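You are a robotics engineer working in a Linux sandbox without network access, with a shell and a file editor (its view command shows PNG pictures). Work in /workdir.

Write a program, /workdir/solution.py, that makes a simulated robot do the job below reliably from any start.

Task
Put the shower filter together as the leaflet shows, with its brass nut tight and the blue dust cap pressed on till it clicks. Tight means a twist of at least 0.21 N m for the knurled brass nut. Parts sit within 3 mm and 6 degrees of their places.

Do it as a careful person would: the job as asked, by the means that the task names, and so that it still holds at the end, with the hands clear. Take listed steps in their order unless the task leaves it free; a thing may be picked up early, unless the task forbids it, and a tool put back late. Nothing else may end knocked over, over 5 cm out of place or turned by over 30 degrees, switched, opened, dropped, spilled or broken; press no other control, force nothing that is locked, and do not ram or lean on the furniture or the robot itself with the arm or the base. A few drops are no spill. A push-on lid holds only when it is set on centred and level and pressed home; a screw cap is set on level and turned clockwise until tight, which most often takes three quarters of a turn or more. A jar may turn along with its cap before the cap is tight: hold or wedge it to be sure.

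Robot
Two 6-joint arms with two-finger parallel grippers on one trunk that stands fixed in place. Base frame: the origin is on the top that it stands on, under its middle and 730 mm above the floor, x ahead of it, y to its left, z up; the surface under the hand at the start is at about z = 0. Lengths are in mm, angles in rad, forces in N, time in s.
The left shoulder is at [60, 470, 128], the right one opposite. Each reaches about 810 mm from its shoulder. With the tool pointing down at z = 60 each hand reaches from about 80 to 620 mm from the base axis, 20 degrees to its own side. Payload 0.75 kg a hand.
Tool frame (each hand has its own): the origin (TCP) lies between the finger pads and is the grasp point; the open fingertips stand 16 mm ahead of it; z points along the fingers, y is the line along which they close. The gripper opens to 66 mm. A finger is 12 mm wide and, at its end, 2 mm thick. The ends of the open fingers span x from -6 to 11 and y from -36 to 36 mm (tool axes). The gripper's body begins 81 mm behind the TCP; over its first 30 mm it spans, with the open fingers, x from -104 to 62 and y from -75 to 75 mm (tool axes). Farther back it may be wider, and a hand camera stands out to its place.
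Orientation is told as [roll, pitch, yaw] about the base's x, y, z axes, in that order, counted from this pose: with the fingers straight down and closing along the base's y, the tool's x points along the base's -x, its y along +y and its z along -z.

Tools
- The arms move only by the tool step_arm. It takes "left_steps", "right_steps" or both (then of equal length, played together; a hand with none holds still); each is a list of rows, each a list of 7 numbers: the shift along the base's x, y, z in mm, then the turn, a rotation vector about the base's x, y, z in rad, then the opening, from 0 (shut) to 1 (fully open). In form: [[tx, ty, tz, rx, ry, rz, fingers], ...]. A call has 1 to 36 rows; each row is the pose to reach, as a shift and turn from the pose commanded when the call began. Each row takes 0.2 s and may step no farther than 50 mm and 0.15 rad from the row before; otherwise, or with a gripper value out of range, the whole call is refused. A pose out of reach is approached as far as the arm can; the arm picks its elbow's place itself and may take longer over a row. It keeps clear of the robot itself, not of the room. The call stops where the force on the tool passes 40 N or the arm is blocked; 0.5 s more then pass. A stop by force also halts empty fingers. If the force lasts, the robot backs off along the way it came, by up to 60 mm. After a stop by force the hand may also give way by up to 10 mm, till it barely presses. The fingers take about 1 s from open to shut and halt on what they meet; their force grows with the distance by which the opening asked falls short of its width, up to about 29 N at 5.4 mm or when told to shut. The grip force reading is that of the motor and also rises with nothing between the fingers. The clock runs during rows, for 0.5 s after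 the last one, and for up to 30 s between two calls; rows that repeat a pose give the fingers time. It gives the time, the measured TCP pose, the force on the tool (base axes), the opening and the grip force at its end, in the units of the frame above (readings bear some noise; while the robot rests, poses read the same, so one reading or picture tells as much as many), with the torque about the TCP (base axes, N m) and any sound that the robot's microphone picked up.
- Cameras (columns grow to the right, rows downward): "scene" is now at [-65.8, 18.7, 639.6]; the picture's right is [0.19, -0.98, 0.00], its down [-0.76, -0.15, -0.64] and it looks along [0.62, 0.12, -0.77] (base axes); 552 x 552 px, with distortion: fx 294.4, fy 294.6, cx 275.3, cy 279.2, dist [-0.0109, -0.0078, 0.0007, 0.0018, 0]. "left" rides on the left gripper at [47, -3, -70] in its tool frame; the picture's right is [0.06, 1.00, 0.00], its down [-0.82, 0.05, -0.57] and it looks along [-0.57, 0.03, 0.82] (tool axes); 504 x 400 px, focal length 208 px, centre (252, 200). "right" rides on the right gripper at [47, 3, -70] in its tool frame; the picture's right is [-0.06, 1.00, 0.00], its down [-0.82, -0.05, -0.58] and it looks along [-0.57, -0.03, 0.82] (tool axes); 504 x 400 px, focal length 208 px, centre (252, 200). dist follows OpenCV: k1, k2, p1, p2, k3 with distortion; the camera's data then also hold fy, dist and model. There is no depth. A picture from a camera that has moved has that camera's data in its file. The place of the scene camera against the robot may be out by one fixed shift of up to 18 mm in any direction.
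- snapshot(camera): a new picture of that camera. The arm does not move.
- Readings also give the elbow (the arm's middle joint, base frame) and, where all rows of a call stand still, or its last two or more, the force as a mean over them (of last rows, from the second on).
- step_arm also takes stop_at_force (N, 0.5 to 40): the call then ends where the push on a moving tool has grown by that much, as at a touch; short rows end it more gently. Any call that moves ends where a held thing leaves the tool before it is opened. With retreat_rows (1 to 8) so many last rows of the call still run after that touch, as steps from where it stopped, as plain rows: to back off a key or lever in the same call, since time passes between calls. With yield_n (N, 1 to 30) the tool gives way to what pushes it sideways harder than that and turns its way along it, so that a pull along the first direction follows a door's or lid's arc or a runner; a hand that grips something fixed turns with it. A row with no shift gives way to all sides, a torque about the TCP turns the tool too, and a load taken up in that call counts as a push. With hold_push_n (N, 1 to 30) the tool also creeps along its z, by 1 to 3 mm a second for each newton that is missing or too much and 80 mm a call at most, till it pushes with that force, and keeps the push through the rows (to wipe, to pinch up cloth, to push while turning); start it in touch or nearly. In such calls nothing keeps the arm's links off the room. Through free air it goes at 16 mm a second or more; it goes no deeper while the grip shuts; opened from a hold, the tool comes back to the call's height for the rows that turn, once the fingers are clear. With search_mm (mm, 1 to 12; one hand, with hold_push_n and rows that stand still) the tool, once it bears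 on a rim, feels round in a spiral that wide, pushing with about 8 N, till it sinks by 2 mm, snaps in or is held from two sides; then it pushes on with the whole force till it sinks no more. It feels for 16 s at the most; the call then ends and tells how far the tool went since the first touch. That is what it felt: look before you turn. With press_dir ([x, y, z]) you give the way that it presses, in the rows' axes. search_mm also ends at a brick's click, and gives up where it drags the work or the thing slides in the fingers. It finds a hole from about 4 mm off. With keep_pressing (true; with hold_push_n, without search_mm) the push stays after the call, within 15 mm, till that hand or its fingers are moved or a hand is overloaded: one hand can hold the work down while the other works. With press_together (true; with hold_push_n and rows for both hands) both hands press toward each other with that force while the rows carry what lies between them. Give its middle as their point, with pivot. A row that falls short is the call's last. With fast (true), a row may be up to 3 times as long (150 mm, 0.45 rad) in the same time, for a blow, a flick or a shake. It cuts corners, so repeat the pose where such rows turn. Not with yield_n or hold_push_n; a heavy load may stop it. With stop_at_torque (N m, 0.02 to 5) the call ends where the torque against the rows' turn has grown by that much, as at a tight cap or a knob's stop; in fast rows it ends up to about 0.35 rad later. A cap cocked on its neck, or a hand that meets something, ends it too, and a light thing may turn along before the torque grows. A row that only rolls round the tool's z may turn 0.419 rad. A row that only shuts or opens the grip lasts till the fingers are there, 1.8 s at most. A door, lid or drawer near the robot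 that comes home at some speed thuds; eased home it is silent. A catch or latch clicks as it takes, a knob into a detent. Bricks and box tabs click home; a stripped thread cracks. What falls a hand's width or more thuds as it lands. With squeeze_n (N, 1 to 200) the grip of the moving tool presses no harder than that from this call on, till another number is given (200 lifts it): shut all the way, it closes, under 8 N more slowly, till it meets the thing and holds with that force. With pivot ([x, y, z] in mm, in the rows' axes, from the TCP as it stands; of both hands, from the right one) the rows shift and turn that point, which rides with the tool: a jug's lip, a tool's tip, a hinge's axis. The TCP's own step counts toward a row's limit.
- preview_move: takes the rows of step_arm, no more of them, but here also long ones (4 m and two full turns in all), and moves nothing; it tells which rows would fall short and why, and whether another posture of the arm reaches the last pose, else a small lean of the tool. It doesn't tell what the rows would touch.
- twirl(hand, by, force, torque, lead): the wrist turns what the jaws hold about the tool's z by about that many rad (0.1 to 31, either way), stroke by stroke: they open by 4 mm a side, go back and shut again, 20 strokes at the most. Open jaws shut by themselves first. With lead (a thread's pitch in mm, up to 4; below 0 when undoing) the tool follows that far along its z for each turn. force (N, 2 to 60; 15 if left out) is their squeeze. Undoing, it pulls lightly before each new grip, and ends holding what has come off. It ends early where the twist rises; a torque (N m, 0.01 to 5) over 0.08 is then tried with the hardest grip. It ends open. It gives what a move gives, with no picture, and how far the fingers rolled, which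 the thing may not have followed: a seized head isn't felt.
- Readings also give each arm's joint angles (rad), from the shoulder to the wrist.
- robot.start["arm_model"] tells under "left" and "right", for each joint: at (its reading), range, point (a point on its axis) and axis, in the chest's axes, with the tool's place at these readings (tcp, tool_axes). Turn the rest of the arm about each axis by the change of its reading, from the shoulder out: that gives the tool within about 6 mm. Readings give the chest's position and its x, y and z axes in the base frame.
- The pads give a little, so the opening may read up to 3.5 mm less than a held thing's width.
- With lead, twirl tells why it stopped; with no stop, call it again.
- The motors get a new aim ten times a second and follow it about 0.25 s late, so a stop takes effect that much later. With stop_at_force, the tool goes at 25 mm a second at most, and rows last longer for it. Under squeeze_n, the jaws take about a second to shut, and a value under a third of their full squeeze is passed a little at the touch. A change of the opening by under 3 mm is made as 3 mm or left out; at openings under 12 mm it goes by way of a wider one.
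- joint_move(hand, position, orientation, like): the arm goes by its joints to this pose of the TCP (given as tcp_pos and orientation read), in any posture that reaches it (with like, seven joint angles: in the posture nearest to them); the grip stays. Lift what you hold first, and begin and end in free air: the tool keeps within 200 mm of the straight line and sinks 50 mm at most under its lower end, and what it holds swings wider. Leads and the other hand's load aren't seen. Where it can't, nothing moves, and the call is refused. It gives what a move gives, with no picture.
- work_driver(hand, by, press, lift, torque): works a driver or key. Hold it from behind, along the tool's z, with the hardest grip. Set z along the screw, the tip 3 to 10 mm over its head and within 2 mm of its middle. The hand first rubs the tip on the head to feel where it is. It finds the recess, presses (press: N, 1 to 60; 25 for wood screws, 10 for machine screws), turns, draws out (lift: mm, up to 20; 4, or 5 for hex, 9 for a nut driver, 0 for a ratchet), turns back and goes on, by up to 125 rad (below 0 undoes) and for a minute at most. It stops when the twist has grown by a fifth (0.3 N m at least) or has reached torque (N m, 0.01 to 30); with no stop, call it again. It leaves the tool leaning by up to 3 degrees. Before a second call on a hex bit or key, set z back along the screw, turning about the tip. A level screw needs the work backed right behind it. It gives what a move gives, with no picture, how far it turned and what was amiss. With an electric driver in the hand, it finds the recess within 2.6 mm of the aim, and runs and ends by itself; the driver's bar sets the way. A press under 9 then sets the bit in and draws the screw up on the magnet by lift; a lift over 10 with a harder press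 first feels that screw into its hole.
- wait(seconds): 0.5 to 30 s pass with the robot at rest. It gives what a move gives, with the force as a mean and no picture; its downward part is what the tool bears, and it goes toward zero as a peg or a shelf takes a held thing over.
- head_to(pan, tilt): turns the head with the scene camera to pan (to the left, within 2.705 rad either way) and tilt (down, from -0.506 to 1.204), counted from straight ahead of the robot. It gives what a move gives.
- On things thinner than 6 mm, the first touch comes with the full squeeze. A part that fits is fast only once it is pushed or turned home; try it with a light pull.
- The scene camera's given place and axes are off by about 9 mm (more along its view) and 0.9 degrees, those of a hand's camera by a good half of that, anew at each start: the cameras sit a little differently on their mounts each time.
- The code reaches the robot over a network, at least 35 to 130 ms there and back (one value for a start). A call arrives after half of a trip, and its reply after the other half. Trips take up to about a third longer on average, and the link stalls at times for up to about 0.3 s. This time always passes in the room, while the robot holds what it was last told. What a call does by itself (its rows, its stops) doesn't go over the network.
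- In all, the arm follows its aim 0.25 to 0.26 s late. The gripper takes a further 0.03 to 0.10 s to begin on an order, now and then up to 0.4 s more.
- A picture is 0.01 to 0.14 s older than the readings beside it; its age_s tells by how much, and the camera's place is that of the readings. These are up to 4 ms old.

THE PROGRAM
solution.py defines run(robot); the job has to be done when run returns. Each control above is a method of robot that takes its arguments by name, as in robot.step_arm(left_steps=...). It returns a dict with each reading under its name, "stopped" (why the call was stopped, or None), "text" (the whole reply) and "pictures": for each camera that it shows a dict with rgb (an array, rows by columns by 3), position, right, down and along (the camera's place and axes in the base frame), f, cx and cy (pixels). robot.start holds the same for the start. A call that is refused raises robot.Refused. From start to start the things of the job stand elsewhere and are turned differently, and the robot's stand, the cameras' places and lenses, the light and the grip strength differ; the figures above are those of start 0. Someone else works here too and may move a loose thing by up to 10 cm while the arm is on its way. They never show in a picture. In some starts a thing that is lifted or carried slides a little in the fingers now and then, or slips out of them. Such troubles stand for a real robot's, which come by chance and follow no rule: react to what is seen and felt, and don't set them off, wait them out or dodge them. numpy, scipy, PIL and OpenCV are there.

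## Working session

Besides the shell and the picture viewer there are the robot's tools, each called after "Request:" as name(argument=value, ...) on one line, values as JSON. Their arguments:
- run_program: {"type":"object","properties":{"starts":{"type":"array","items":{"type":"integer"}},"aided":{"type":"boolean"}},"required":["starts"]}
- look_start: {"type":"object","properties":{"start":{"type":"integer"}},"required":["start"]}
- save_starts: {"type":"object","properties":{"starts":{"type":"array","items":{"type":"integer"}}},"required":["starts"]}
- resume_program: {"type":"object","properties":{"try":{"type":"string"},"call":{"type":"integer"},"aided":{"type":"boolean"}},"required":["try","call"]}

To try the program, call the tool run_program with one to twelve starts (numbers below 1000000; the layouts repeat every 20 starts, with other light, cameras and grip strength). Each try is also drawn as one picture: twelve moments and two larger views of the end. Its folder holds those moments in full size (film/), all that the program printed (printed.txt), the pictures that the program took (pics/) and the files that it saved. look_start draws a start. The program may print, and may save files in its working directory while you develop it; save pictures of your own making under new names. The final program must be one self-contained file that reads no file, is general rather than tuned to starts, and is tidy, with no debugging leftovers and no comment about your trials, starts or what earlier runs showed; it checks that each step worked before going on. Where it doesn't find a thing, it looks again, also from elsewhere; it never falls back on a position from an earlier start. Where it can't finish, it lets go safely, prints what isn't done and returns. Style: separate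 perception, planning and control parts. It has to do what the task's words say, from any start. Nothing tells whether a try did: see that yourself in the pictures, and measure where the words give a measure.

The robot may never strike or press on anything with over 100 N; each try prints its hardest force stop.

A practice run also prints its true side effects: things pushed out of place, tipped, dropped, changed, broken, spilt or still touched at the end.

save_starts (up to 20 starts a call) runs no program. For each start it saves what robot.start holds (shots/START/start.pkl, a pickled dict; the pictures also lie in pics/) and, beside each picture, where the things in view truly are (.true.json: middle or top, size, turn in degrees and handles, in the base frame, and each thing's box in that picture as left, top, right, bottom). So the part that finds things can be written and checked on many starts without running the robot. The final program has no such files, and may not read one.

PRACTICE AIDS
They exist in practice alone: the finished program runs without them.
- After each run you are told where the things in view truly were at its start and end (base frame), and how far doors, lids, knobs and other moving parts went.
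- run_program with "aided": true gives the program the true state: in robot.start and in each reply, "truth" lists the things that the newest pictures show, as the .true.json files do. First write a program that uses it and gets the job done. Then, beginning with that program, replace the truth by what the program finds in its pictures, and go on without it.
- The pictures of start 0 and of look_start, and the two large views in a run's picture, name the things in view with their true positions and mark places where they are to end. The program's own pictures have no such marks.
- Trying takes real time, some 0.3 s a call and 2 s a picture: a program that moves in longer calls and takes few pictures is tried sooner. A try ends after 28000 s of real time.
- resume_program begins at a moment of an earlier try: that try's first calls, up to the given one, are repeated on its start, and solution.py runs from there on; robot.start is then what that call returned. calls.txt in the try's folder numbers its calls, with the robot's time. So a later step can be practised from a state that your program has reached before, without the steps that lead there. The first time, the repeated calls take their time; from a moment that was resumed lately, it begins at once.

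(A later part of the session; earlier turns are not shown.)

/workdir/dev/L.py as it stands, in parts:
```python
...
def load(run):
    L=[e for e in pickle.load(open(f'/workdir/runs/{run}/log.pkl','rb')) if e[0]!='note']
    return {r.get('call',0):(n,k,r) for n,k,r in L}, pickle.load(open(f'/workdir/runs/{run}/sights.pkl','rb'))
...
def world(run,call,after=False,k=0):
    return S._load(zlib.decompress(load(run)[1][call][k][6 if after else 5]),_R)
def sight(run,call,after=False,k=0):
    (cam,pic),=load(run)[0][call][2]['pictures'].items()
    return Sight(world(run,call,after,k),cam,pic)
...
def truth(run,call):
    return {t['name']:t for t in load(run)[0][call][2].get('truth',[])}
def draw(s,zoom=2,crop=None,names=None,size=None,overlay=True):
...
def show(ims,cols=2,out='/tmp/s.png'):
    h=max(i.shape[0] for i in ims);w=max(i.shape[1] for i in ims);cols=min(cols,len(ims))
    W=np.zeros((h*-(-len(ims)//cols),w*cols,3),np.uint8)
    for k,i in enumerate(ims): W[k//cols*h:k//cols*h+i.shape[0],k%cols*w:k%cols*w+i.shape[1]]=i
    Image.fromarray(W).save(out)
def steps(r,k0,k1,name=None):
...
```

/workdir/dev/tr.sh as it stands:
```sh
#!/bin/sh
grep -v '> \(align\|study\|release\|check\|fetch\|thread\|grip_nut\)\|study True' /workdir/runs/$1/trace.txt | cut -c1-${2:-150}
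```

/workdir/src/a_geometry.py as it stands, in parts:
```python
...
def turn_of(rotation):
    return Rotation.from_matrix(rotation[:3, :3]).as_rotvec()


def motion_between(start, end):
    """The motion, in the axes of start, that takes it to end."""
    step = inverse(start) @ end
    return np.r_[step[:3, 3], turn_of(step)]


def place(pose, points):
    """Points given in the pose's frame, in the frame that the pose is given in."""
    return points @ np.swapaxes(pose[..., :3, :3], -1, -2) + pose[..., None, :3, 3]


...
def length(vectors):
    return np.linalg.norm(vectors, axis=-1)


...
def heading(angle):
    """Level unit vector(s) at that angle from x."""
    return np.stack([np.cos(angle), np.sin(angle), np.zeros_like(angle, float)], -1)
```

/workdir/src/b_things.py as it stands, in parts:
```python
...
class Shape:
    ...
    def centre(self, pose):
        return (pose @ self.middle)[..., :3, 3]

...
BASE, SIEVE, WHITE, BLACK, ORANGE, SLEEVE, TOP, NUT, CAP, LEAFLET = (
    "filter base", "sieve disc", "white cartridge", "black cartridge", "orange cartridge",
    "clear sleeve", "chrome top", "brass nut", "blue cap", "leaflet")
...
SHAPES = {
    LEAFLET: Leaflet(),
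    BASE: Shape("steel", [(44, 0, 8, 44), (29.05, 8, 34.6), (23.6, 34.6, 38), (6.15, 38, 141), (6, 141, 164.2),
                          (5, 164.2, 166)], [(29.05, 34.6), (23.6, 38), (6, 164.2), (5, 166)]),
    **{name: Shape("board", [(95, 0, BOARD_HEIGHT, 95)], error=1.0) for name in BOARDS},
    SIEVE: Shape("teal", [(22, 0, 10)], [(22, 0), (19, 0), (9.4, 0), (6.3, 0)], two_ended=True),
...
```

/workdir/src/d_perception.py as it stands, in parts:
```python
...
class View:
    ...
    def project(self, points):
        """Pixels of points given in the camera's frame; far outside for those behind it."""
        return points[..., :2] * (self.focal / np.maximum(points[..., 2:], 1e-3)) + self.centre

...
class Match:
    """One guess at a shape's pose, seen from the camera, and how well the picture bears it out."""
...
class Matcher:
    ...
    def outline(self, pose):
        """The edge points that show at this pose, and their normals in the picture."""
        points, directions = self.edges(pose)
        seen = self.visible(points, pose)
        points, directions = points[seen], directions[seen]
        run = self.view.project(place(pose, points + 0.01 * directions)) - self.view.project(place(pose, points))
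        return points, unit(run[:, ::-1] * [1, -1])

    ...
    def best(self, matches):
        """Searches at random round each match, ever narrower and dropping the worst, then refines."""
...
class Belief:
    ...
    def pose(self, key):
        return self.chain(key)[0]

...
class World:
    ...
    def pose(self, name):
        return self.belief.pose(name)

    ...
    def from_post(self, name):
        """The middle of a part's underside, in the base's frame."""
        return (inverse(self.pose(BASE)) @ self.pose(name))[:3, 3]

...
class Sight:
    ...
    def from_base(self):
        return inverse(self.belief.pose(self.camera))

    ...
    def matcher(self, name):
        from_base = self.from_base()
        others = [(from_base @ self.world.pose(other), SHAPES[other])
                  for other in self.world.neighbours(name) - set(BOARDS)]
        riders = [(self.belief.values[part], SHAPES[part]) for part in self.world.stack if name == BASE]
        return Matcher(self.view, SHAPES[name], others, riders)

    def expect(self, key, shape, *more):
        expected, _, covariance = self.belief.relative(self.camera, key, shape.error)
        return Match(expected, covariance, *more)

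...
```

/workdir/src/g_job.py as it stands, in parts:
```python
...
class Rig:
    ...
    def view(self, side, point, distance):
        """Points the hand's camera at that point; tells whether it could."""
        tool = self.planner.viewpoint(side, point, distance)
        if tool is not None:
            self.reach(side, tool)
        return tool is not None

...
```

```bash
cd /workdir/dev; cat >> L.py <<'E'
TN={BASE:'filter base',SIEVE:'sieve disc',WHITE:'white felt cartridge',BLACK:'black carbon cartridge',ORANGE:'orange mineral cartridge',SLEEVE:'clear filter sleeve',TOP:'chrome filter top',NUT:'knurled brass nut',CAP:'blue dust cap'}
def true_rel(run,call,name):
    T=truth(run,call)
    if TN[BASE] not in T or TN[name] not in T: return None
    b=T[TN[BASE]]; axis=np.array(b['centre'])-3*heading(np.radians(b['yaw'])); axis[2]-=83
    return np.array(T[TN[name]]['centre'])-axis, b['tilt'], T[TN[name]]['tilt']
def est_rel(w,name):
    return w.centre(name)-place(w.pose(BASE),np.array([0,0,w.centre(name)[2]-w.pose(BASE)[2,3]]))[0]*[1,1,0]-w.pose(BASE)[2,3]*Z
E
cat > q.py <<'E'
from L import *
for run in sys.argv[1:]:
    C,Sg=load(run); print(run); last=None; n=0
    for k in sorted(Sg):
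        cam,name,a,kw,r,*_=Sg[k][0]
        if name!='review': continue
        w=world(run,k,1)
        held=[h for h in w.held.values() if h]
        if not held or BASE not in w.located: continue
        h=held[0]
        if length(w.from_post(h)[:2])>12: continue
        t=true_rel(run,k,h)
        if t is None: continue
        n=n+1 if h==last else 0; last=h
        if n>9: continue
        e=est_rel(w,h)
        print(k,h[:6],'H' if w.held[cam]==h else 'w',e.round(1),'err',(e-t[0]).round(1),t[1:],'P' if h in r else '-','B' if BASE in r else '-')
E
OMP_NUM_THREADS=1 python3 q.py 022_start0 022_start2
```

```text
022_start0
38 sieve  H [ -1.3  -1.  187.2] err [-0.5  0.   0.2] (0, 1) P B
39 sieve  w [ -1.2  -1.1 187.3] err [-0.5 -0.  -0.7] (0, 1) P B
41 sieve  H [ -0.2   0.  173.2] err [-0.4  0.   0.2] (0, 1) P B
42 sieve  w [ -0.2   0.1 173.4] err [-0.5  0.1  0.4] (0, 1) P B
44 sieve  H [  0.3  -0.9 159.5] err [0.1 0.1 0.5] (0, 0) P B
45 sieve  w [  0.3  -0.9 159.5] err [0.1 0.1 0.5] (0, 0) - B
65 white  H [  2.2  -4.7 192.8] err [-0.1  1.3  0.8] (0, 1) P B
66 white  w [  2.2  -4.8 192.6] err [-0.   1.2  0.6] (0, 1) - B
70 white  H [  0.3  -0.2 181.4] err [0.1 0.8 0.4] (0, 1) P B
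71 white  w [  0.3  -0.2 181.4] err [0.1 0.9 0.4] (0, 1) - B
73 white  H [ -0.8   0.8 168.8] err [-0.1  0.8  0.8] (0, 1) P B
74 white  w [ -0.8   0.7 168.3] err [-0.   0.7  0.3] (0, 1) P B
92 black  H [ -0.    0.2 192.6] err [-0.3  0.2  0.6] (0, 0) P B
93 black  w [ -0.    0.2 192.6] err [-0.3  0.2  0.6] (0, 0) P B
95 black  H [  0.   -0.7 181.3] err [-0.2  0.3  0.3] (0, 0) P B
96 black  w [ -0.1  -0.6 181.6] err [-0.3  0.4  0.6] (0, 0) P B
100 black  H [  0.6  -0.6 166.7] err [-0.7  0.4  0.7] (0, 0) P B
101 black  w [  0.5  -0.7 166.5] err [-0.7  0.3  0.5] (0, 0) P B
118 orange H [ -0.7   3.4 195.2] err [0.  0.4 1.2] (0, 1) P B
119 orange w [ -0.5   3.1 193.8] err [ 0.2  0.1 -0.2] (0, 1) P -
121 orange H [  0.5  -0.1 181.1] err [ 0.2 -0.1  0.1] (0, 1) P B
122 orange w [  0.4  -0.1 181.1] err [ 0.2 -0.1  0.1] (0, 1) - B
129 orange H [ -0.6  -0.3 168. ] err [ 0.2 -0.2  1. ] (0, 1) P B
130 orange w [ -1.3  -0.4 167.7] err [-0.5 -0.4  0.7] (0, 1) P B
152 clear  H [  0.    0.9 235. ] err [-1.2 -1.1  0. ] (0, 1) P -
153 clear  w [  1.3   0.7 235.7] err [ 0.1 -1.3  0.7] (0, 1) P B
162 clear  H [ -0.1  -0.3 169.2] err [-0.3 -1.3  0.2] (0, 1) P -
163 clear  w [  0.4  -0.1 169.2] err [ 0.2 -1.   0.2] (0, 1) P B
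172 clear  H [  0.5  -1.4 158.7] err [ 0.3 -1.4  0.7] (0, 1) P -
173 clear  w [  0.6  -0.9 158.9] err [ 0.4 -0.9  0.9] (0, 1) P B
178 clear  H [-0.4  0.2 88.5] err [ 0.4 -0.8  0.5] (0, 0) P -
179 clear  w [-0.4  0.3 88.4] err [ 0.4 -0.7  0.4] (0, 0) P B
182 clear  H [-0.4  0.  83.6] err [0.4 0.  0.6] (0, 0) P -
183 clear  w [-0.1  0.2 83.5] err [0.7 0.3 0.5] (0, 0) P B
242 chrome H [  0.4  -1.7 189.1] err [ 0.2 -0.7  1.1] (0, 1) P -
243 chrome w [  0.4  -2.  189.3] err [ 0.1 -0.9  1.3] (0, 1) P B
248 chrome H [  0.3   0.1 180.1] err [ 0.1 -0.9  1.1] (0, 1) P -
249 chrome w [  0.2   0.1 180.1] err [-0.1 -0.9  1.1] (0, 1) P B
251 chrome H [ -0.2  -0.1 166.3] err [ 0.6 -1.1  1.3] (0, 1) P -
252 chrome w [ -0.2  -0.  166.4] err [ 0.5 -1.   1.4] (0, 1) P B
272 brass  H [  0.8  -1.1 188.5] err [-0.4 -2.1 -0.5] (0, 1) P -
273 brass  w [  0.8  -4.2 188.5] err [-0.4 -5.2 -0.5] (0, 1) - B
275 brass  H [ -0.2   3.2 175. ] err [ 0.5 -1.8 -1. ] (0, 1) P -
276 brass  w [ -0.2   3.2 175. ] err [ 0.6 -1.8 -1. ] (0, 1) - B
280 brass  H [  0.5   0.  175.8] err [ 0.3 -1.  -0.2] (0, 1) P -
281 brass  w [  0.5   0.  175.8] err [ 0.3 -1.  -0.2] (0, 1) - B
286 brass  H [ -0.   -1.1 160.1] err [ 0.7 -1.1  0.1] (0, 0) P -
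287 brass  w [ -0.1  -1.2 160.1] err [ 0.7 -1.2  0.1] (0, 0) - B
455 blue c H [  0.1  -2.8 195.5] err [ 1.9  1.2 -2.5] (0, 2) P -
456 blue c w [ -0.7  -4.2 196.7] err [ 1.1 -0.2 -1.3] (0, 2) P B
461 blue c H [ -0.1  -0.1 174.1] err [ 0.7 -0.1 -0.9] (0, 2) P -
462 blue c w [ -0.1  -0.1 174. ] err [ 0.7 -0.1 -1. ] (0, 2) - B
467 blue c H [  0.9   0.1 168.1] err [ 0.6  0.1 -1.9] (0, 2) P -
468 blue c w [  0.9   0.1 168.1] err [ 1.6  0.1 -1.9] (0, 2) - B
022_start2
41 sieve  H [  0.9  -3.6 188.3] err [-0.5  0.5  0.3] (0, 1) P B
42 sieve  w [  1.2   0.9 188.1] err [-0.3  5.   1.1] (0, 1) P B
49 sieve  H [  0.4  -5.4 173.2] err [-0.1 -0.4  0.2] (0, 1) P B
50 sieve  w [  1.1  -0.7 172.5] err [ 0.6  4.4 -0.5] (0, 1) P B
54 sieve  H [ -0.3  -4.3 174. ] err [ 0.2 -1.2  0. ] (0, 1) P B
55 sieve  w [  0.1  -0.2 174.3] err [0.7 3.9 0.3] (0, 1) P B
57 sieve  H [ -0.3  -4.3 171.3] err [ 0.3 -1.3  0.3] (0, 0) P B
58 sieve  w [  0.2  -0.2 171. ] err [0.7 2.8 0. ] (0, 0) P B
62 sieve  H [  0.5  -3.7 188.7] err [ 0.  -0.7 -0.3] (0, 0) P B
63 sieve  w [  0.9   1.2 188.7] err [ 0.4  4.3 -0.3] (0, 0) P B
114 white  H [  0.3   1.9 193.2] err [-0.2 -0.   0.2] (0, 1) P B
115 white  w [  0.4   1.7 192.4] err [-0.1 -0.3 -0.6] (0, 1) P B
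124 white  H [ -0.1  -0.5 180.6] err [ 0.4 -0.4 -0.4] (0, 0) P B
125 white  w [ -0.2  -0.5 180.6] err [ 0.3 -0.4 -0.4] (0, 0) - B
130 white  H [ -0.6  -0.5 166.9] err [-0.1 -0.4 -0.1] (0, 1) P B
131 white  w [ -0.6  -0.5 166.9] err [-0.1 -0.4 -0.1] (0, 1) P B
149 black  H [  0.9  -6.4 191.5] err [-0.6 -0.3  0.5] (0, 3) P B
150 black  w [  0.9  -6.3 191.6] err [-0.5 -0.3  0.6] (0, 3) P B
153 black  H [ -0.   -0.1 180.6] err [-0.5 -1.   0.6] (0, 2) P B
154 black  w [ -0.1   0.  180.9] err [-0.5 -1.   0.9] (0, 2) P B
163 black  H [  0.2   0.5 164.5] err [-0.2 -0.5  0.5] (0, 1) P B
164 black  w [  0.2   0.5 164.6] err [-0.3 -0.4  0.6] (0, 1) P B
183 orange H [  2.    0.5 196.6] err [-0.5 -0.5  0.6] (0, 2) P B
184 orange w [  2.1   0.4 196. ] err [-0.4 -0.6  0. ] (0, 2) P B
193 orange H [  1.1   0.1 180.1] err [-0.4 -0.8  0.1] (0, 2) P B
194 orange w [  1.1   0.1 180.1] err [-0.4 -0.8  0.1] (0, 2) - B
198 orange H [  0.4   0.3 181.7] err [-0.1 -0.7  0.7] (0, 2) P B
199 orange w [  0.4   0.3 181.8] err [-0.1 -0.7  0.8] (0, 2) - B
204 orange H [ -0.3   0.8 165.4] err [ 0.2 -0.1  0.4] (0, 2) P B
205 orange w [ -0.2   0.7 165. ] err [ 0.3 -0.2  0. ] (0, 2) P B
223 clear  H [ -0.3  -1.7 227.7] err [-1.7 -3.6  1.7] (0, 179) P -
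224 clear  w [  1.8   0.1 227. ] err [ 0.3 -1.8  1. ] (0, 179) P B
229 clear  H [ -0.4   0.  169.5] err [-0.8 -1.9  0.5] (0, 179) P -
230 clear  w [  0.2   0.9 168.6] err [-0.3 -1.  -0.4] (0, 179) P B
234 clear  H [ -0.3   0.6 169.4] err [ 0.2 -1.4  0.4] (0, 179) P -
235 clear  w [ -0.3   0.7 169.2] err [ 0.2 -1.3  0.2] (0, 179) P B
242 clear  H [ -2.   -0.2 160.2] err [-0.5 -2.2  0.2] (0, 179) P -
243 clear  w [ -1.4   0.4 160. ] err [ 0.1 -1.5  0. ] (0, 179) P B
251 clear  H [-0.1 -0.3 88.2] err [ 0.4 -2.2  0.2] (0, 179) P -
252 clear  w [ 0.5  0.  88.3] err [ 1.  -1.9  0.3] (0, 179) P B
302 chrome H [  1.    1.6 198.2] err [-0.5  0.7  1.2] (0, 2) P -
303 chrome w [  1.    1.7 198.2] err [-0.5  0.7  1.2] (0, 2) P B
312 chrome H [ -0.3  -0.7 181.5] err [-0.8  0.3  1.5] (0, 0) P -
313 chrome w [ -0.4  -0.7 181.5] err [-0.8 -0.6  0.5] (0, 1) P B
316 chrome H [ -0.8   1.1 161.8] err [-0.3  0.1  0.8] (0, 0) P -
317 chrome w [ -0.8   1.2 161.8] err [-0.2  0.2  0.8] (0, 0) P B
339 brass  H [  0.4   0.3 184. ] err [ 0.9 -1.6 -0. ] (0, 0) P -
340 brass  w [  0.1   0.1 184.3] err [ 0.6 -1.8  0.3] (0, 0) P B
346 brass  H [ -0.4   0.2 174.8] err [ 0.1 -1.8 -0.2] (0, 0) P -
347 brass  w [ -0.7   0.3 175. ] err [-0.1 -1.6  0. ] (0, 0) P B
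351 brass  H [  0.7  -1.1 160.9] err [ 1.2 -2.1 -0.1] (0, 1) P -
352 brass  w [  0.1  -0.7 161.3] err [ 0.6 -1.7  0.3] (0, 1) P B
515 blue c H [ -1.3   0.4 197.3] err [-0.1 -0.3  0.3] (0, 1) P -
516 blue c w [ -1.1  -0.6 197.4] err [ 0.2 -1.3  0.4] (0, 1) - B
```

```bash
cd /workdir/dev; for s in 1 2 3; do echo == $s; ./tr.sh 022_start$s 110 | grep -v 'grip_nut\|check_seat\|> mount' | head -48; done
```

```text
== 1
[30]    fetch left 42.8 lean 12 grip [-0.2 -0.2 18.2]
[51]    align ['left', 'right'] [ 0.8  0.5  1.3 -0.9  0.3 -1. ]
[54] TROUBLE the sieve disc doesn't slide on
[66]    align ['left', 'right'] [-0.1 -0.2  0.5 -0.4 -0.1 -1.1]
[69]    release_height 33 entered [  0.8   0.9 153.2]
[77] TROUBLE the white cartridge lies otherwise than it seemed
[87]    fetch left 42.1 lean 12 grip [ 0.2  0.  20.8]
[106]    align ['left', 'right'] [-1.2  0.3 -2.1  0.  -0.4 -0.2]
[109]    release_height 21 entered [  0.8   2.  152.5]
[126]    fetch left 42.1 lean 13 grip [-0.1  0.1 21.4]
[143]    align ['left', 'right'] [-0.2 -0.4 -0.6 -0.  -0.5 -0.2]
[146]    release_height 0 entered [  0.1   0.8 156.4]
[164]    fetch left 42.1 lean 12 grip [ 0.7 -0.1 20.8]
[180]    align ['left', 'right'] [ 0.   0.  -0.9 -0.   0.6 -0.1]
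[183]    release_height 0 entered [ -0.3  -0.7 153. ]
[201]    fetch right 55.4 lean 22 grip [-1.5  0.2 90.4]
[230]    align ['right', 'left'] [-0.3 -0.  -0.2 -0.3  0.4  0.9]
[249]    align ['right', 'left'] [-0.9  0.1 -0.7 -0.3 -0.2 -0.4]
[252] TROUBLE the clear sleeve doesn't slide on
[263] TROUBLE the base doesn't show where it should be
[277] TROUBLE the base doesn't show where it should be
[291] TROUBLE the base doesn't show where it should be
[294]    study False
[297]    study False
[319]    align ['right', 'left'] [ 0.9  1.4 -1.  -1.2 -0.3 -1.6]
[322] TROUBLE the clear sleeve doesn't slide on
[338] TROUBLE the base doesn't show where it should be
[341]    study False
[344]    study False
[370]    align ['right', 'left'] [ 0.2 -0.3 -0.1 -0.5  0.1 -1. ]
[388]    align ['right', 'left'] [-0.3  0.1  0.  -0.1 -0.3 -0. ]
[391]    release_height 0 entered [-1.2 -0.5 35.5]
[408]    fetch right 56.9 lean 12 grip [-0.4  0.1 15.5]
[417]    align ['right', 'left'] [ 0.2  0.  -0.8  0.1  0.2  0.1]
[420]    release_height 0 entered [  0.8  -0.2 148.4]
[437]    fetch right 28.4 lean 10 grip [ 0.8  0.3 20.2]
[464]    align ['right', 'left'] [ 0.2 -0.7  5.   1.3 -1.   1.6]
[467]    release_height 0 entered [  1.1  -2.  163.8]
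[476] TROUBLE the brass nut doesn't sit on its seat
[480] TROUBLE neither hand can take the brass nut where it is
[481] TROUBLE neither hand can take the brass nut where it is
[482] TROUBLE neither hand can take the brass nut where it is
[482] TROUBLE neither hand can take the brass nut where it is
[482] TROUBLE neither hand can take the brass nut where it is
[482] TROUBLE neither hand can take the brass nut where it is
[482] TROUBLE neither hand can take the brass nut where it is
== 2
[5]    study False
[8]    study False
[38]    fetch left 42.9 lean 1 grip [ 2.2 -0.1 17.5]
[55]    align ['left', 'right'] [ 0.2 -0.   0.3 -0.2  0.4  0.3]
[58] TROUBLE the sieve disc doesn't slide on
[78]    align ['left', 'right'] [ 0.2 -0.1 -0.1 -0.9  0.2  0. ]
[81] TROUBLE the sieve disc doesn't slide on
[90]    align ['left', 'right'] [-0.  -0.2  0.5 -0.3 -0.  -0.2]
[93]    release_height 36 entered [  0.1   0.2 156.7]
[111]    fetch left 42.1 lean 1 grip [ 2.7 -0.1 20.7]
[128]    align ['left', 'right'] [ 0.5 -0.3  0.9  0.1  0.2 -0.3]
[131]    release_height 24 entered [ -0.7  -0.4 154.9]
[146]    fetch left 41.6 lean 1 grip [ 1.9 -0.1 22. ]
[161]    align ['left', 'right'] [ 0.1  0.2  0.4 -0.1  1.4  0.2]
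[164]    release_height 0 entered [  0.3   0.6 152.6]
[180]    fetch left 41.9 lean 3 grip [ 3.4  0.2 19.5]
[202]    align ['left', 'right'] [-0.1  0.4  1.  -0.3 -0.1  0.4]
[205]    release_height 0 entered [ -0.3   0.9 153. ]
[220]    fetch right 54.6 lean 42 grip [-5.2 -0.1 73.4]
[240]    align ['right', 'left'] [-0.1  0.3 -0.8 -0.4  0.3  0.1]
[252]    align ['right', 'left'] [ 0.2 -0.3 -0.2  0.3 -0.2 -0.2]
[255] TROUBLE the clear sleeve doesn't slide on
[272]    align ['right', 'left'] [-0.1 -0.2 -0.5 -0.3  0.1  0.8]
[281]    align ['right', 'left'] [ 0.   0.1 -0.4 -0.2  0.3 -0.1]
[284]    release_height 0 entered [-0.3 -1.7 35.1]
[299]    fetch right 56.9 lean 22 grip [-2.6 -0.2 22. ]
[314]    align ['right', 'left'] [-0.2 -0.1 -0.7 -0.1  0.1 -0.2]
[317]    release_height 0 entered [ -0.6   1.2 151.4]
[336]    fetch left 29.1 lean 32 grip [-4.6 -0.3 21.4]
[349]    align ['left', 'right'] [-0.2  0.4  0.3  0.1 -0.   0.7]
[352]    release_height 0 entered [  0.   -0.7 155.3]
[357] > tighten
[357] > hold_base right
[369]    press 15 [-4.2, -11.0, 17.5] 
[511]    fetch right 18.7 lean 34 grip [ 8.7 -0.1 20.6]
Traceback (most recent call last):
  File "solution.py", line 2068, in _go
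    try: body()
         ~~~~^^
  File "solution.py", line 2077, in <lambda>
    _go(robot,lambda:_run(robot))
                     ~~~~^^^^^^^
  File "solution.py", line 1971, in run
    job.run()
    ~~~~~~~^^
  File "solution.py", line 1758, in run
    self.persist(self.steps[0][1])
    ~~~~~~~~~~~~^^^^^^^^^^^^^^^^^^
== 3
[32]    fetch left 42.9 lean 1 grip [ 2.5 -0.2 19.3]
[48]    align ['left', 'right'] [ 0.2 -0.6  0.9 -0.4  1.   0.2]
[51]    release_height 36 entered [  0.7  -0.2 152.1]
[66]    fetch left 42.1 lean 0 grip [ 2.1  0.  20.8]
[82]    align ['left', 'right'] [ 0.2 -0.1  0.2  0.2  0.4 -0.1]
[85]    release_height 24 entered [ -0.3  -0.1 153.3]
[100]    fetch left 41.7 lean 1 grip [ 1.8 -0.1 20.7]
[114]    align ['left', 'right'] [-0.3  0.3 -0.5  0.2  0.2  0.2]
[117]    release_height 0 entered [ -0.   -0.3 152.7]
[132]    fetch left 41.7 lean 1 grip [ 2.1 -0.  20.9]
[148]    align ['left', 'right'] [-0.2  0.2  0.8 -0.2  1.5  0.1]
[151]    release_height 0 entered [  0.3  -1.3 151. ]
[168]    fetch right 54.6 lean 12 grip [ 0.8  0.3 90.4]
[192]    align ['right', 'left'] [ 0.   0.4  0.2  0.2 -0.   0.3]
[214]    align ['right', 'left'] [-0.4  0.1 -0.5 -0.1 -0.5 -0.2]
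[217] TROUBLE the clear sleeve doesn't slide on
[247]    align ['right', 'left'] [-0.2 -0.2  0.7  0.  -0.6  0. ]
[276]    align ['right', 'left'] [-0.2  0.4  1.1 -0.4 -0.7  1. ]
[279]    release_height 0 entered [ 1.  -0.  35.1]
[293]    fetch right 56.6 lean 1 grip [ 2.9  0.4 17.9]
[317]    align ['right', 'left'] [-0.7 -0.3  1.   0.3  0.4 -0.1]
[320]    release_height 0 entered [  0.6   0.4 153.9]
[337]    fetch right 28.9 lean 2 grip [ 3.3  0.2 20.5]
[356]    align ['right', 'left'] [ 0.3 -0.4  0.3 -0.3 -0.5  0.2]
[359]    release_height 0 entered [  0.2  -0.6 157.5]
[363] > tighten
[363] > hold_base right
[372]    press 15 [-4.1, -5.9, 17.0] 
[589] TROUBLE the brass nut doesn't show where it should be
[591] > tighten
[591] > hold_base right
[599]    press 15 [-4.1, -6.3, 17.4] 
[620] TROUBLE the left arm was stopped (stopped in row 5 (left hand): the held thing left the tool; the comman
[623] TROUBLE the right arm was stopped (stopped in row 4 (right hand): the held thing left the tool; the comm
[624] > tighten
[624] > hold_base right
[632]    press 15 [-4.7, -4.3, 19.0] 
[648] TROUBLE the left arm was stopped (stopped in row 5 (left hand): the held thing left the tool; the comman
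[651] > tighten
[651] > hold_base right
[659]    press 15 [-5.2, -6.2, 20.5] 
[664] TROUBLE the brass nut doesn't show where it should be
[666] > tighten
[666] > hold_base right
[674]    press 15 [-4.6, -4.3, 15.7] 
[689] TROUBLE the left arm was stopped (stopped in row 5 (left hand): the held thing left the tool; the comman
[692] > tighten
[692] > hold_base right
```

```bash
cd /workdir/dev; cat > q.py <<'E'
from L import *
for run,a,b in (('022_start1',243,253),('022_start2',249,256),('022_start3',208,218)):
    print(run); steps(run,a,b,SLEEVE); print([ (k,true_rel(run,k,SLEEVE)[0].round(1),true_rel(run,k,SLEEVE)[1]) for k in range(a,b) if k in load(run)[1] and true_rel(run,k,SLEEVE)][-3:])
ims=[]
for k in (251,252,262,263):
    if k in load('022_start1')[1]:
        s=sight('022_start1',k,1); ims.append(draw(s,1.5)); print(k,s.camera,load('022_start1')[1][k][0][4])
show(ims)
E
OMP_NUM_THREADS=1 python3 q.py
```

```text
022_start1
243 r 4 [336.5, 10.5, 131.5] [1028  459 1292   70 1018 -131] [ 7 11  1] 
244 r 4 [336.7, 10.7, 131.4] [1028  459 1293   70 1014 -103] [6 9 0] 
245 r 4 [336.8, 10.9, 130.6] [1028  457 1297   70 1010 -106] [ 6 11  2] 
246 r 4 [336.2, 11.4, 131.3] [1028  457 1297   70 1008 -101] [5 7 0] 
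247 r 4 [334.7, 10.0, 130.6] [1028  457 1297   73 1018 -131] [-2 -2 -4] 
248 r 4 [334.7, 10.7, 131.4] [1028  456 1297   75 1016 -148] [ 0  0 -1] 
249 r 4 [335.4, 10.4, 131.6] [1028  456 1297   72 1016 -133] [2 2 0] 
250 r 6 [335.2, 11.2, 128.2] [1026  456 1309   80  997 -145] [-1 -2 -3] 
251 look r [-0.2  1.3 37.4] [-0.4  1.3 37.7] True B
252 look l [-0.4  1.3 37.7] [-0.3  1.4 37.5] True B
[(251, array([-2. , -0.3, 84. ]), 0), (252, array([-2. , -0.3, 84. ]), 0)]
022_start2
249 r 4 [316.5, 74.8, 109.2] [1040  501 1428  517  586 -826] [2 5 0] 
250 r 4 [316.6, 74.3, 108.9] [1040  501 1428  513  588 -813] [-2 -2 -3] 
251 look r [-0.5  0.2 41. ] [-0.4 -0.  41.2] True -
252 look l [-0.4 -0.  41.2] [ 0.3  0.1 41.3] True B
253 r 6 [ 0.2 -0.8 36.8] [1040  503 1443  522  571 -833] [2 2 0] 
254 look r [ 0.2 -0.8 36.8] [-0.2 -1.7 37. ] True -
255 look l [-0.2 -1.7 37. ] [-0.  -0.8 36.5] True B
[(252, array([-0.5,  2. , 88. ]), 0), (254, array([-0.5,  1. , 83. ]), 0), (255, array([-0.5,  1. , 83. ]), 0)]
022_start3
208 r 4 [142.4, 1.9, 131.0] [1386  298 1511   31 1117  155] [1 7 2] 
209 r 4 [142.2, 1.8, 130.9] [1386  298 1511   33 1117  117] [0 2 0] 
210 look r [-0.6  0.  41. ] [-0.7  0.1 41.2] True B
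211 look l [-0.7  0.1 41.2] [-0.6  0.3 41. ] True B
212 r 4 [-0.4 -0.2 41. ] [1386  298 1513   31 1117  136] [0 1 0] 
213 r 4 [-1.1  0.5 40.9] [1384  298 1513   37 1117  127] [-1  1 -1] 
214 r 4 [-0.4 -0.2 41. ] [1384  298 1513   31 1117  134] [0 3 0] 
215 r 6 [ 0.2  1.3 35.2] [1384  311 1513   37 1108  126] [0 3 2] 
216 look r [ 0.2  1.3 35.2] [-0.3  0.7 35.2] True B
217 look l [-0.3  0.7 35.2] [ 5.   0.6 35.1] True B
[(211, array([-1.5, -0.4, 87. ]), 0), (216, array([-0.5,  0.6, 81. ]), 0), (217, array([-0.5,  0.6, 81. ]), 0)]
251 right {'clear sleeve', 'filter base', 'leaflet'}
252 left {'clear sleeve', 'filter base', 'chrome top', 'leaflet'}
262 right {'clear sleeve', 'leaflet'}
263 left {'clear sleeve', 'chrome top', 'leaflet'}
```

View /tmp/s.png

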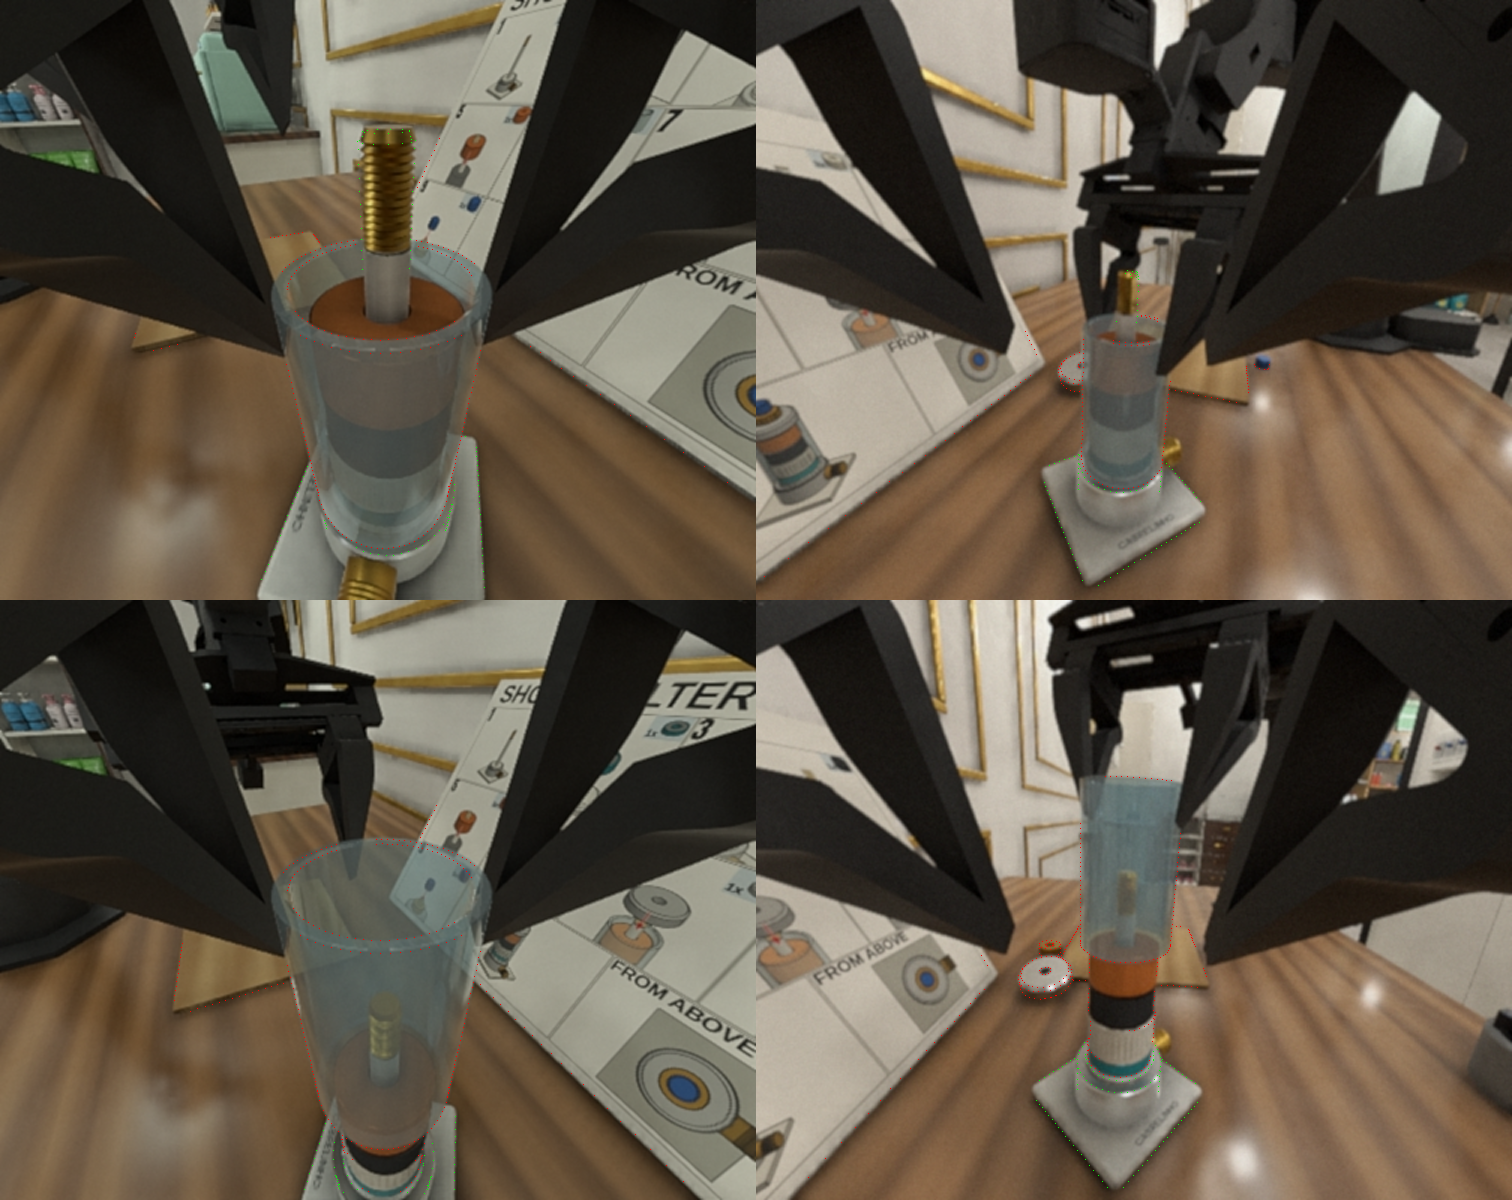

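```bash
cd /workdir/dev; cat > q.py <<'E'
from L import *
ims=[]
for run,k in (('022_start3',217),('022_start2',42),('022_start1',263)):
  for after in (0,1):
    s=sight(run,k,after); ims.append(draw(s,5,(s.world.pose(BASE)[:3,3]+20*Z,65)))
    print(run,k,after,s.world.pose(BASE)[:3,3],turn_of(s.world.pose(BASE)),length((s.from_base()@s.world.pose(BASE))[:3,3]), truth(run,k)[BASE])
  s=sight(run,k); m=s.expect(BASE,SHAPES[BASE]); print(np.sqrt(np.diag(m.covariance))*[1,1,1,1e3,1e3,1e3])
  mt=s.matcher(BASE); m=mt.best([s.expect(BASE,SHAPES[BASE]) for _ in range(2)]); print('tight',m.worth,m.support,m.score,m.surprise)
  m=s.expect(BASE,SHAPES[BASE]); c=m.covariance+np.diag([3,3,3,.01,.01,.01])**2; m=mt.best([Match(m.expected,c) for _ in range(3)]); print('free',m.worth,m.support,m.score,m.surprise,motion_between(m.expected,m.pose)*[1,1,1,1e3,1e3,1e3])
show([ims[i] for i in (0,2,4,1,3,5)],3)
E
OMP_NUM_THREADS=1 python3 q.py
```

```text
022_start3 217 0 [146.98   3.63  -0.15] [-0.    0.    0.54] 246.19896887178703 {'name': 'filter base', 'centre': [145.0, 7.0, 83.0], 'size': [94.0, 88.0, 166.0], 'yaw': 121.0, 'tilt': 0, 'foot_top_z': [0.0, 166.0]}
022_start3 217 1 [142.5    1.28  -0.26] [-0.    0.    0.55] 250.2341089417959 {'name': 'filter base', 'centre': [145.0, 7.0, 83.0], 'size': [94.0, 88.0, 166.0], 'yaw': 121.0, 'tilt': 0, 'foot_top_z': [0.0, 166.0]}
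[0.25 0.14 0.19 1.07 2.   2.17]
tight 1.162399621826971 0.6412344649963572 0.8581084 1.2777328347401309
free 1.3543253778997824 0.8452156233852095 0.9661726 1.8562060700106824 [-5.31  0.35 -0.53  0.2  -4.86  2.36]
022_start2 42 0 [327.28  73.2    0.07] [ 0.   -0.    0.17] 289.64840672349123 {'name': 'filter base', 'centre': [322.0, 77.0, 83.0], 'size': [94.0, 88.0, 166.0], 'yaw': 100.0, 'tilt': 0, 'foot_top_z': [0.0, 166.0]}
022_start2 42 1 [327.52  68.52  -0.04] [ 0.   -0.01  0.16] 285.87640866380997 {'name': 'filter base', 'centre': [322.0, 77.0, 83.0], 'size': [94.0, 88.0, 166.0], 'yaw': 100.0, 'tilt': 0, 'foot_top_z': [0.0, 166.0]}
[1.86 2.14 1.53 5.84 3.53 8.19]
tight 1.216433173965468 0.6495515492863388 0.93206245 2.0101006877461898
free 1.2930789910980118 0.7494332624805907 0.9417019 1.5277280248908705 [ 0.47 -5.18 -0.96 -3.61 -4.73 -9.38]
022_start1 263 0 [338.    14.95  -0.43] [-0.01 -0.01  0.85] 270.7439927889078 {'name': 'filter base', 'centre': [335.0, 16.0, 83.0], 'size': [94.0, 88.0, 166.0], 'yaw': -131.0, 'tilt': 0, 'foot_top_z': [0.0, 166.0]}
022_start1 263 1 [337.98  14.97  -0.43] [-0.01 -0.01  0.85] 270.61127548704127 {'name': 'filter base', 'centre': [335.0, 16.0, 83.0], 'size': [94.0, 88.0, 166.0], 'yaw': -131.0, 'tilt': 0, 'foot_top_z': [0.0, 166.0]}
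[0.32 0.33 0.24 1.36 1.54 2.59]
tight 1.2965628356667842 0.5238251375423582 1.0368681 0.47093826584217047
free 1.4244386986237427 0.7713163959165006 1.0882974 2.2252385586820775 [-2.73 -3.31 -4.   -5.95  9.26  1.48]
```

View /tmp/s.png

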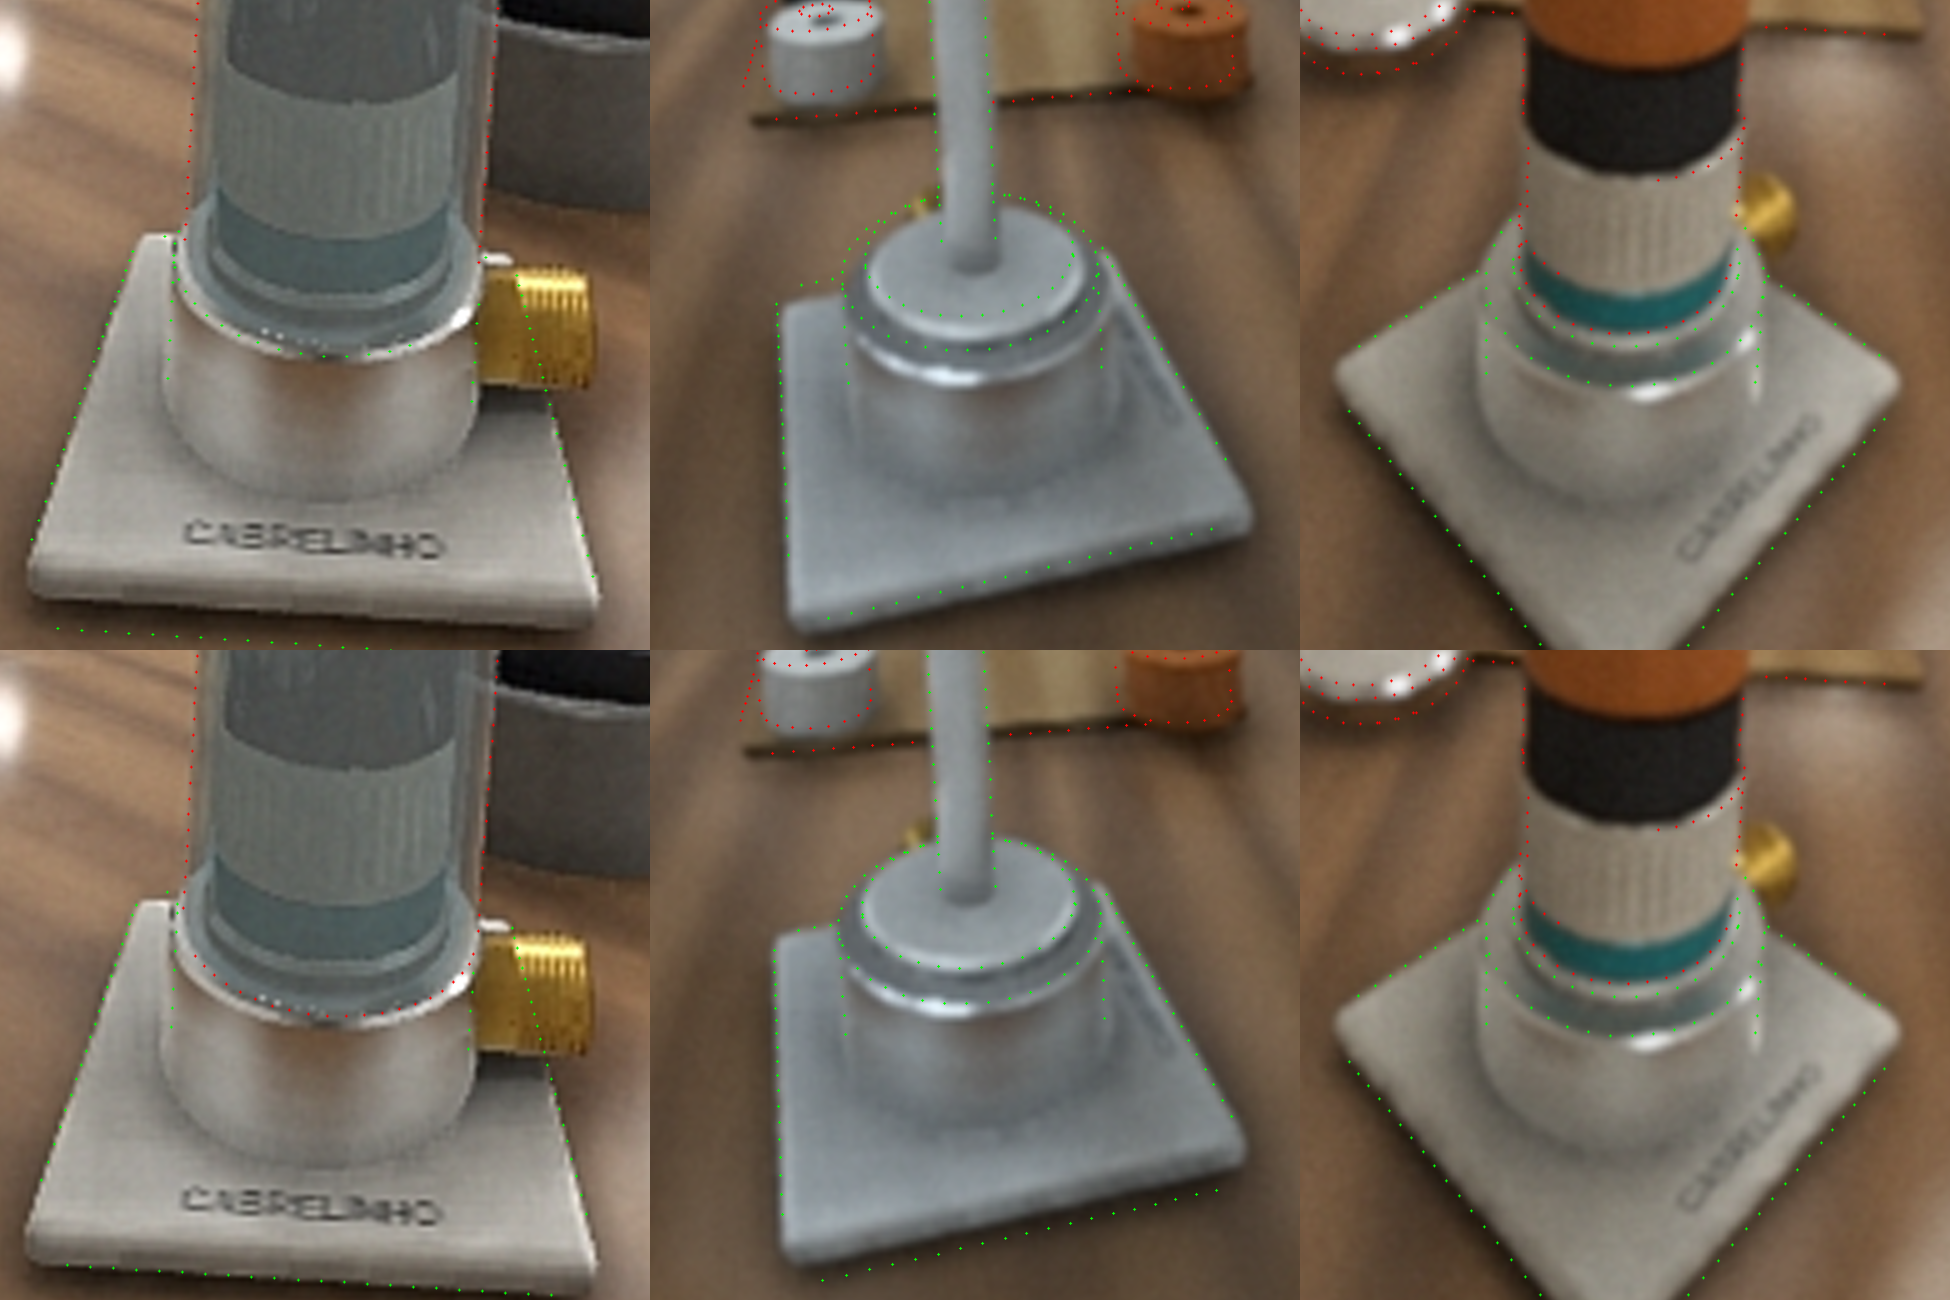

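```bash
cd /workdir/dev; cat > q.py <<'E'
from L import *
ims=[]
for run,k in (('022_start3',217),('022_start2',42),('022_start1',263)):
    s=sight(run,k,0); pic=list(load(run)[0][k][2]['pictures'].values())[0]
    print(run,{a:b for a,b in pic.items() if a!='rgb'})
    P=s.from_base()@s.world.pose(BASE); print(s.view.project(place(P,np.array([[44,44,0],[44,-44,0],[-44,-44,0],[-44,44,0],[0,0,166.]]))).round().tolist())
    z=2.5; im=cv2.resize(s.view.rgb,None,fx=z,fy=z,interpolation=cv2.INTER_CUBIC)
    for h in (0,8):
        c=s.view.project(place(P,np.array([[44,44,h],[44,-44,h],[-44,-44,h],[-44,44,h]],float)))
        for p in c: cv2.circle(im,tuple(int(x) for x in (p+.5)*z-.5),2,(0,255,0) if h else (255,0,0),-1)
    for n in s.world.located-{BASE}:
        pose=s.from_base()@s.world.pose(n)
        if (pose@SHAPES[n].middle)[2,3]<20: continue
        pts,_=s.matcher(n).outline(pose)
        for p in s.view.project(place(pose,pts)) if len(pts) else (): cv2.circle(im,tuple(int(x) for x in (p+.5)*z-.5),1,(255,0,0),-1)
    ims.append(np.ascontiguousarray(im[::-1,::-1][200:,300:960]))
show(ims,3)
E
OMP_NUM_THREADS=1 python3 q.py
```

```text
022_start3 {'position': array([319.3, 107.4, 163.9]), 'right': array([ 0.52, -0.85, -0.06]), 'down': array([-0.01, -0.08,  1.  ]), 'along': array([-0.85, -0.52, -0.05]), 'f': 208.5, 'cx': 252.0, 'cy': 200.0, 'age_s': 0.041}
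[[200.0, 5.0], [317.0, 12.0], [293.0, 84.0], [218.0, 79.0], [246.0, 225.0]]
022_start2 {'position': array([ 319.5, -144.5,  173.7]), 'right': array([-1.  ,  0.01,  0.03]), 'down': array([0.03, 0.1 , 0.99]), 'along': array([ 0.  ,  0.99, -0.1 ]), 'f': 208.5, 'cx': 252.0, 'cy': 200.0, 'age_s': 0.035}
[[224.0, 89.0], [195.0, 37.0], [285.0, 16.0], [288.0, 78.0], [255.0, 204.0]]
022_start1 {'position': array([334. , 197.8, 194.1]), 'right': array([ 1.  ,  0.  , -0.02]), 'down': array([ 0.02, -0.33,  0.95]), 'along': array([-0.  , -0.95, -0.33]), 'f': 208.5, 'cx': 252.0, 'cy': 200.0, 'age_s': 0.028}
[[264.0, 2.0], [319.0, 70.0], [261.0, 108.0], [206.0, 68.0], [255.0, 218.0]]
```

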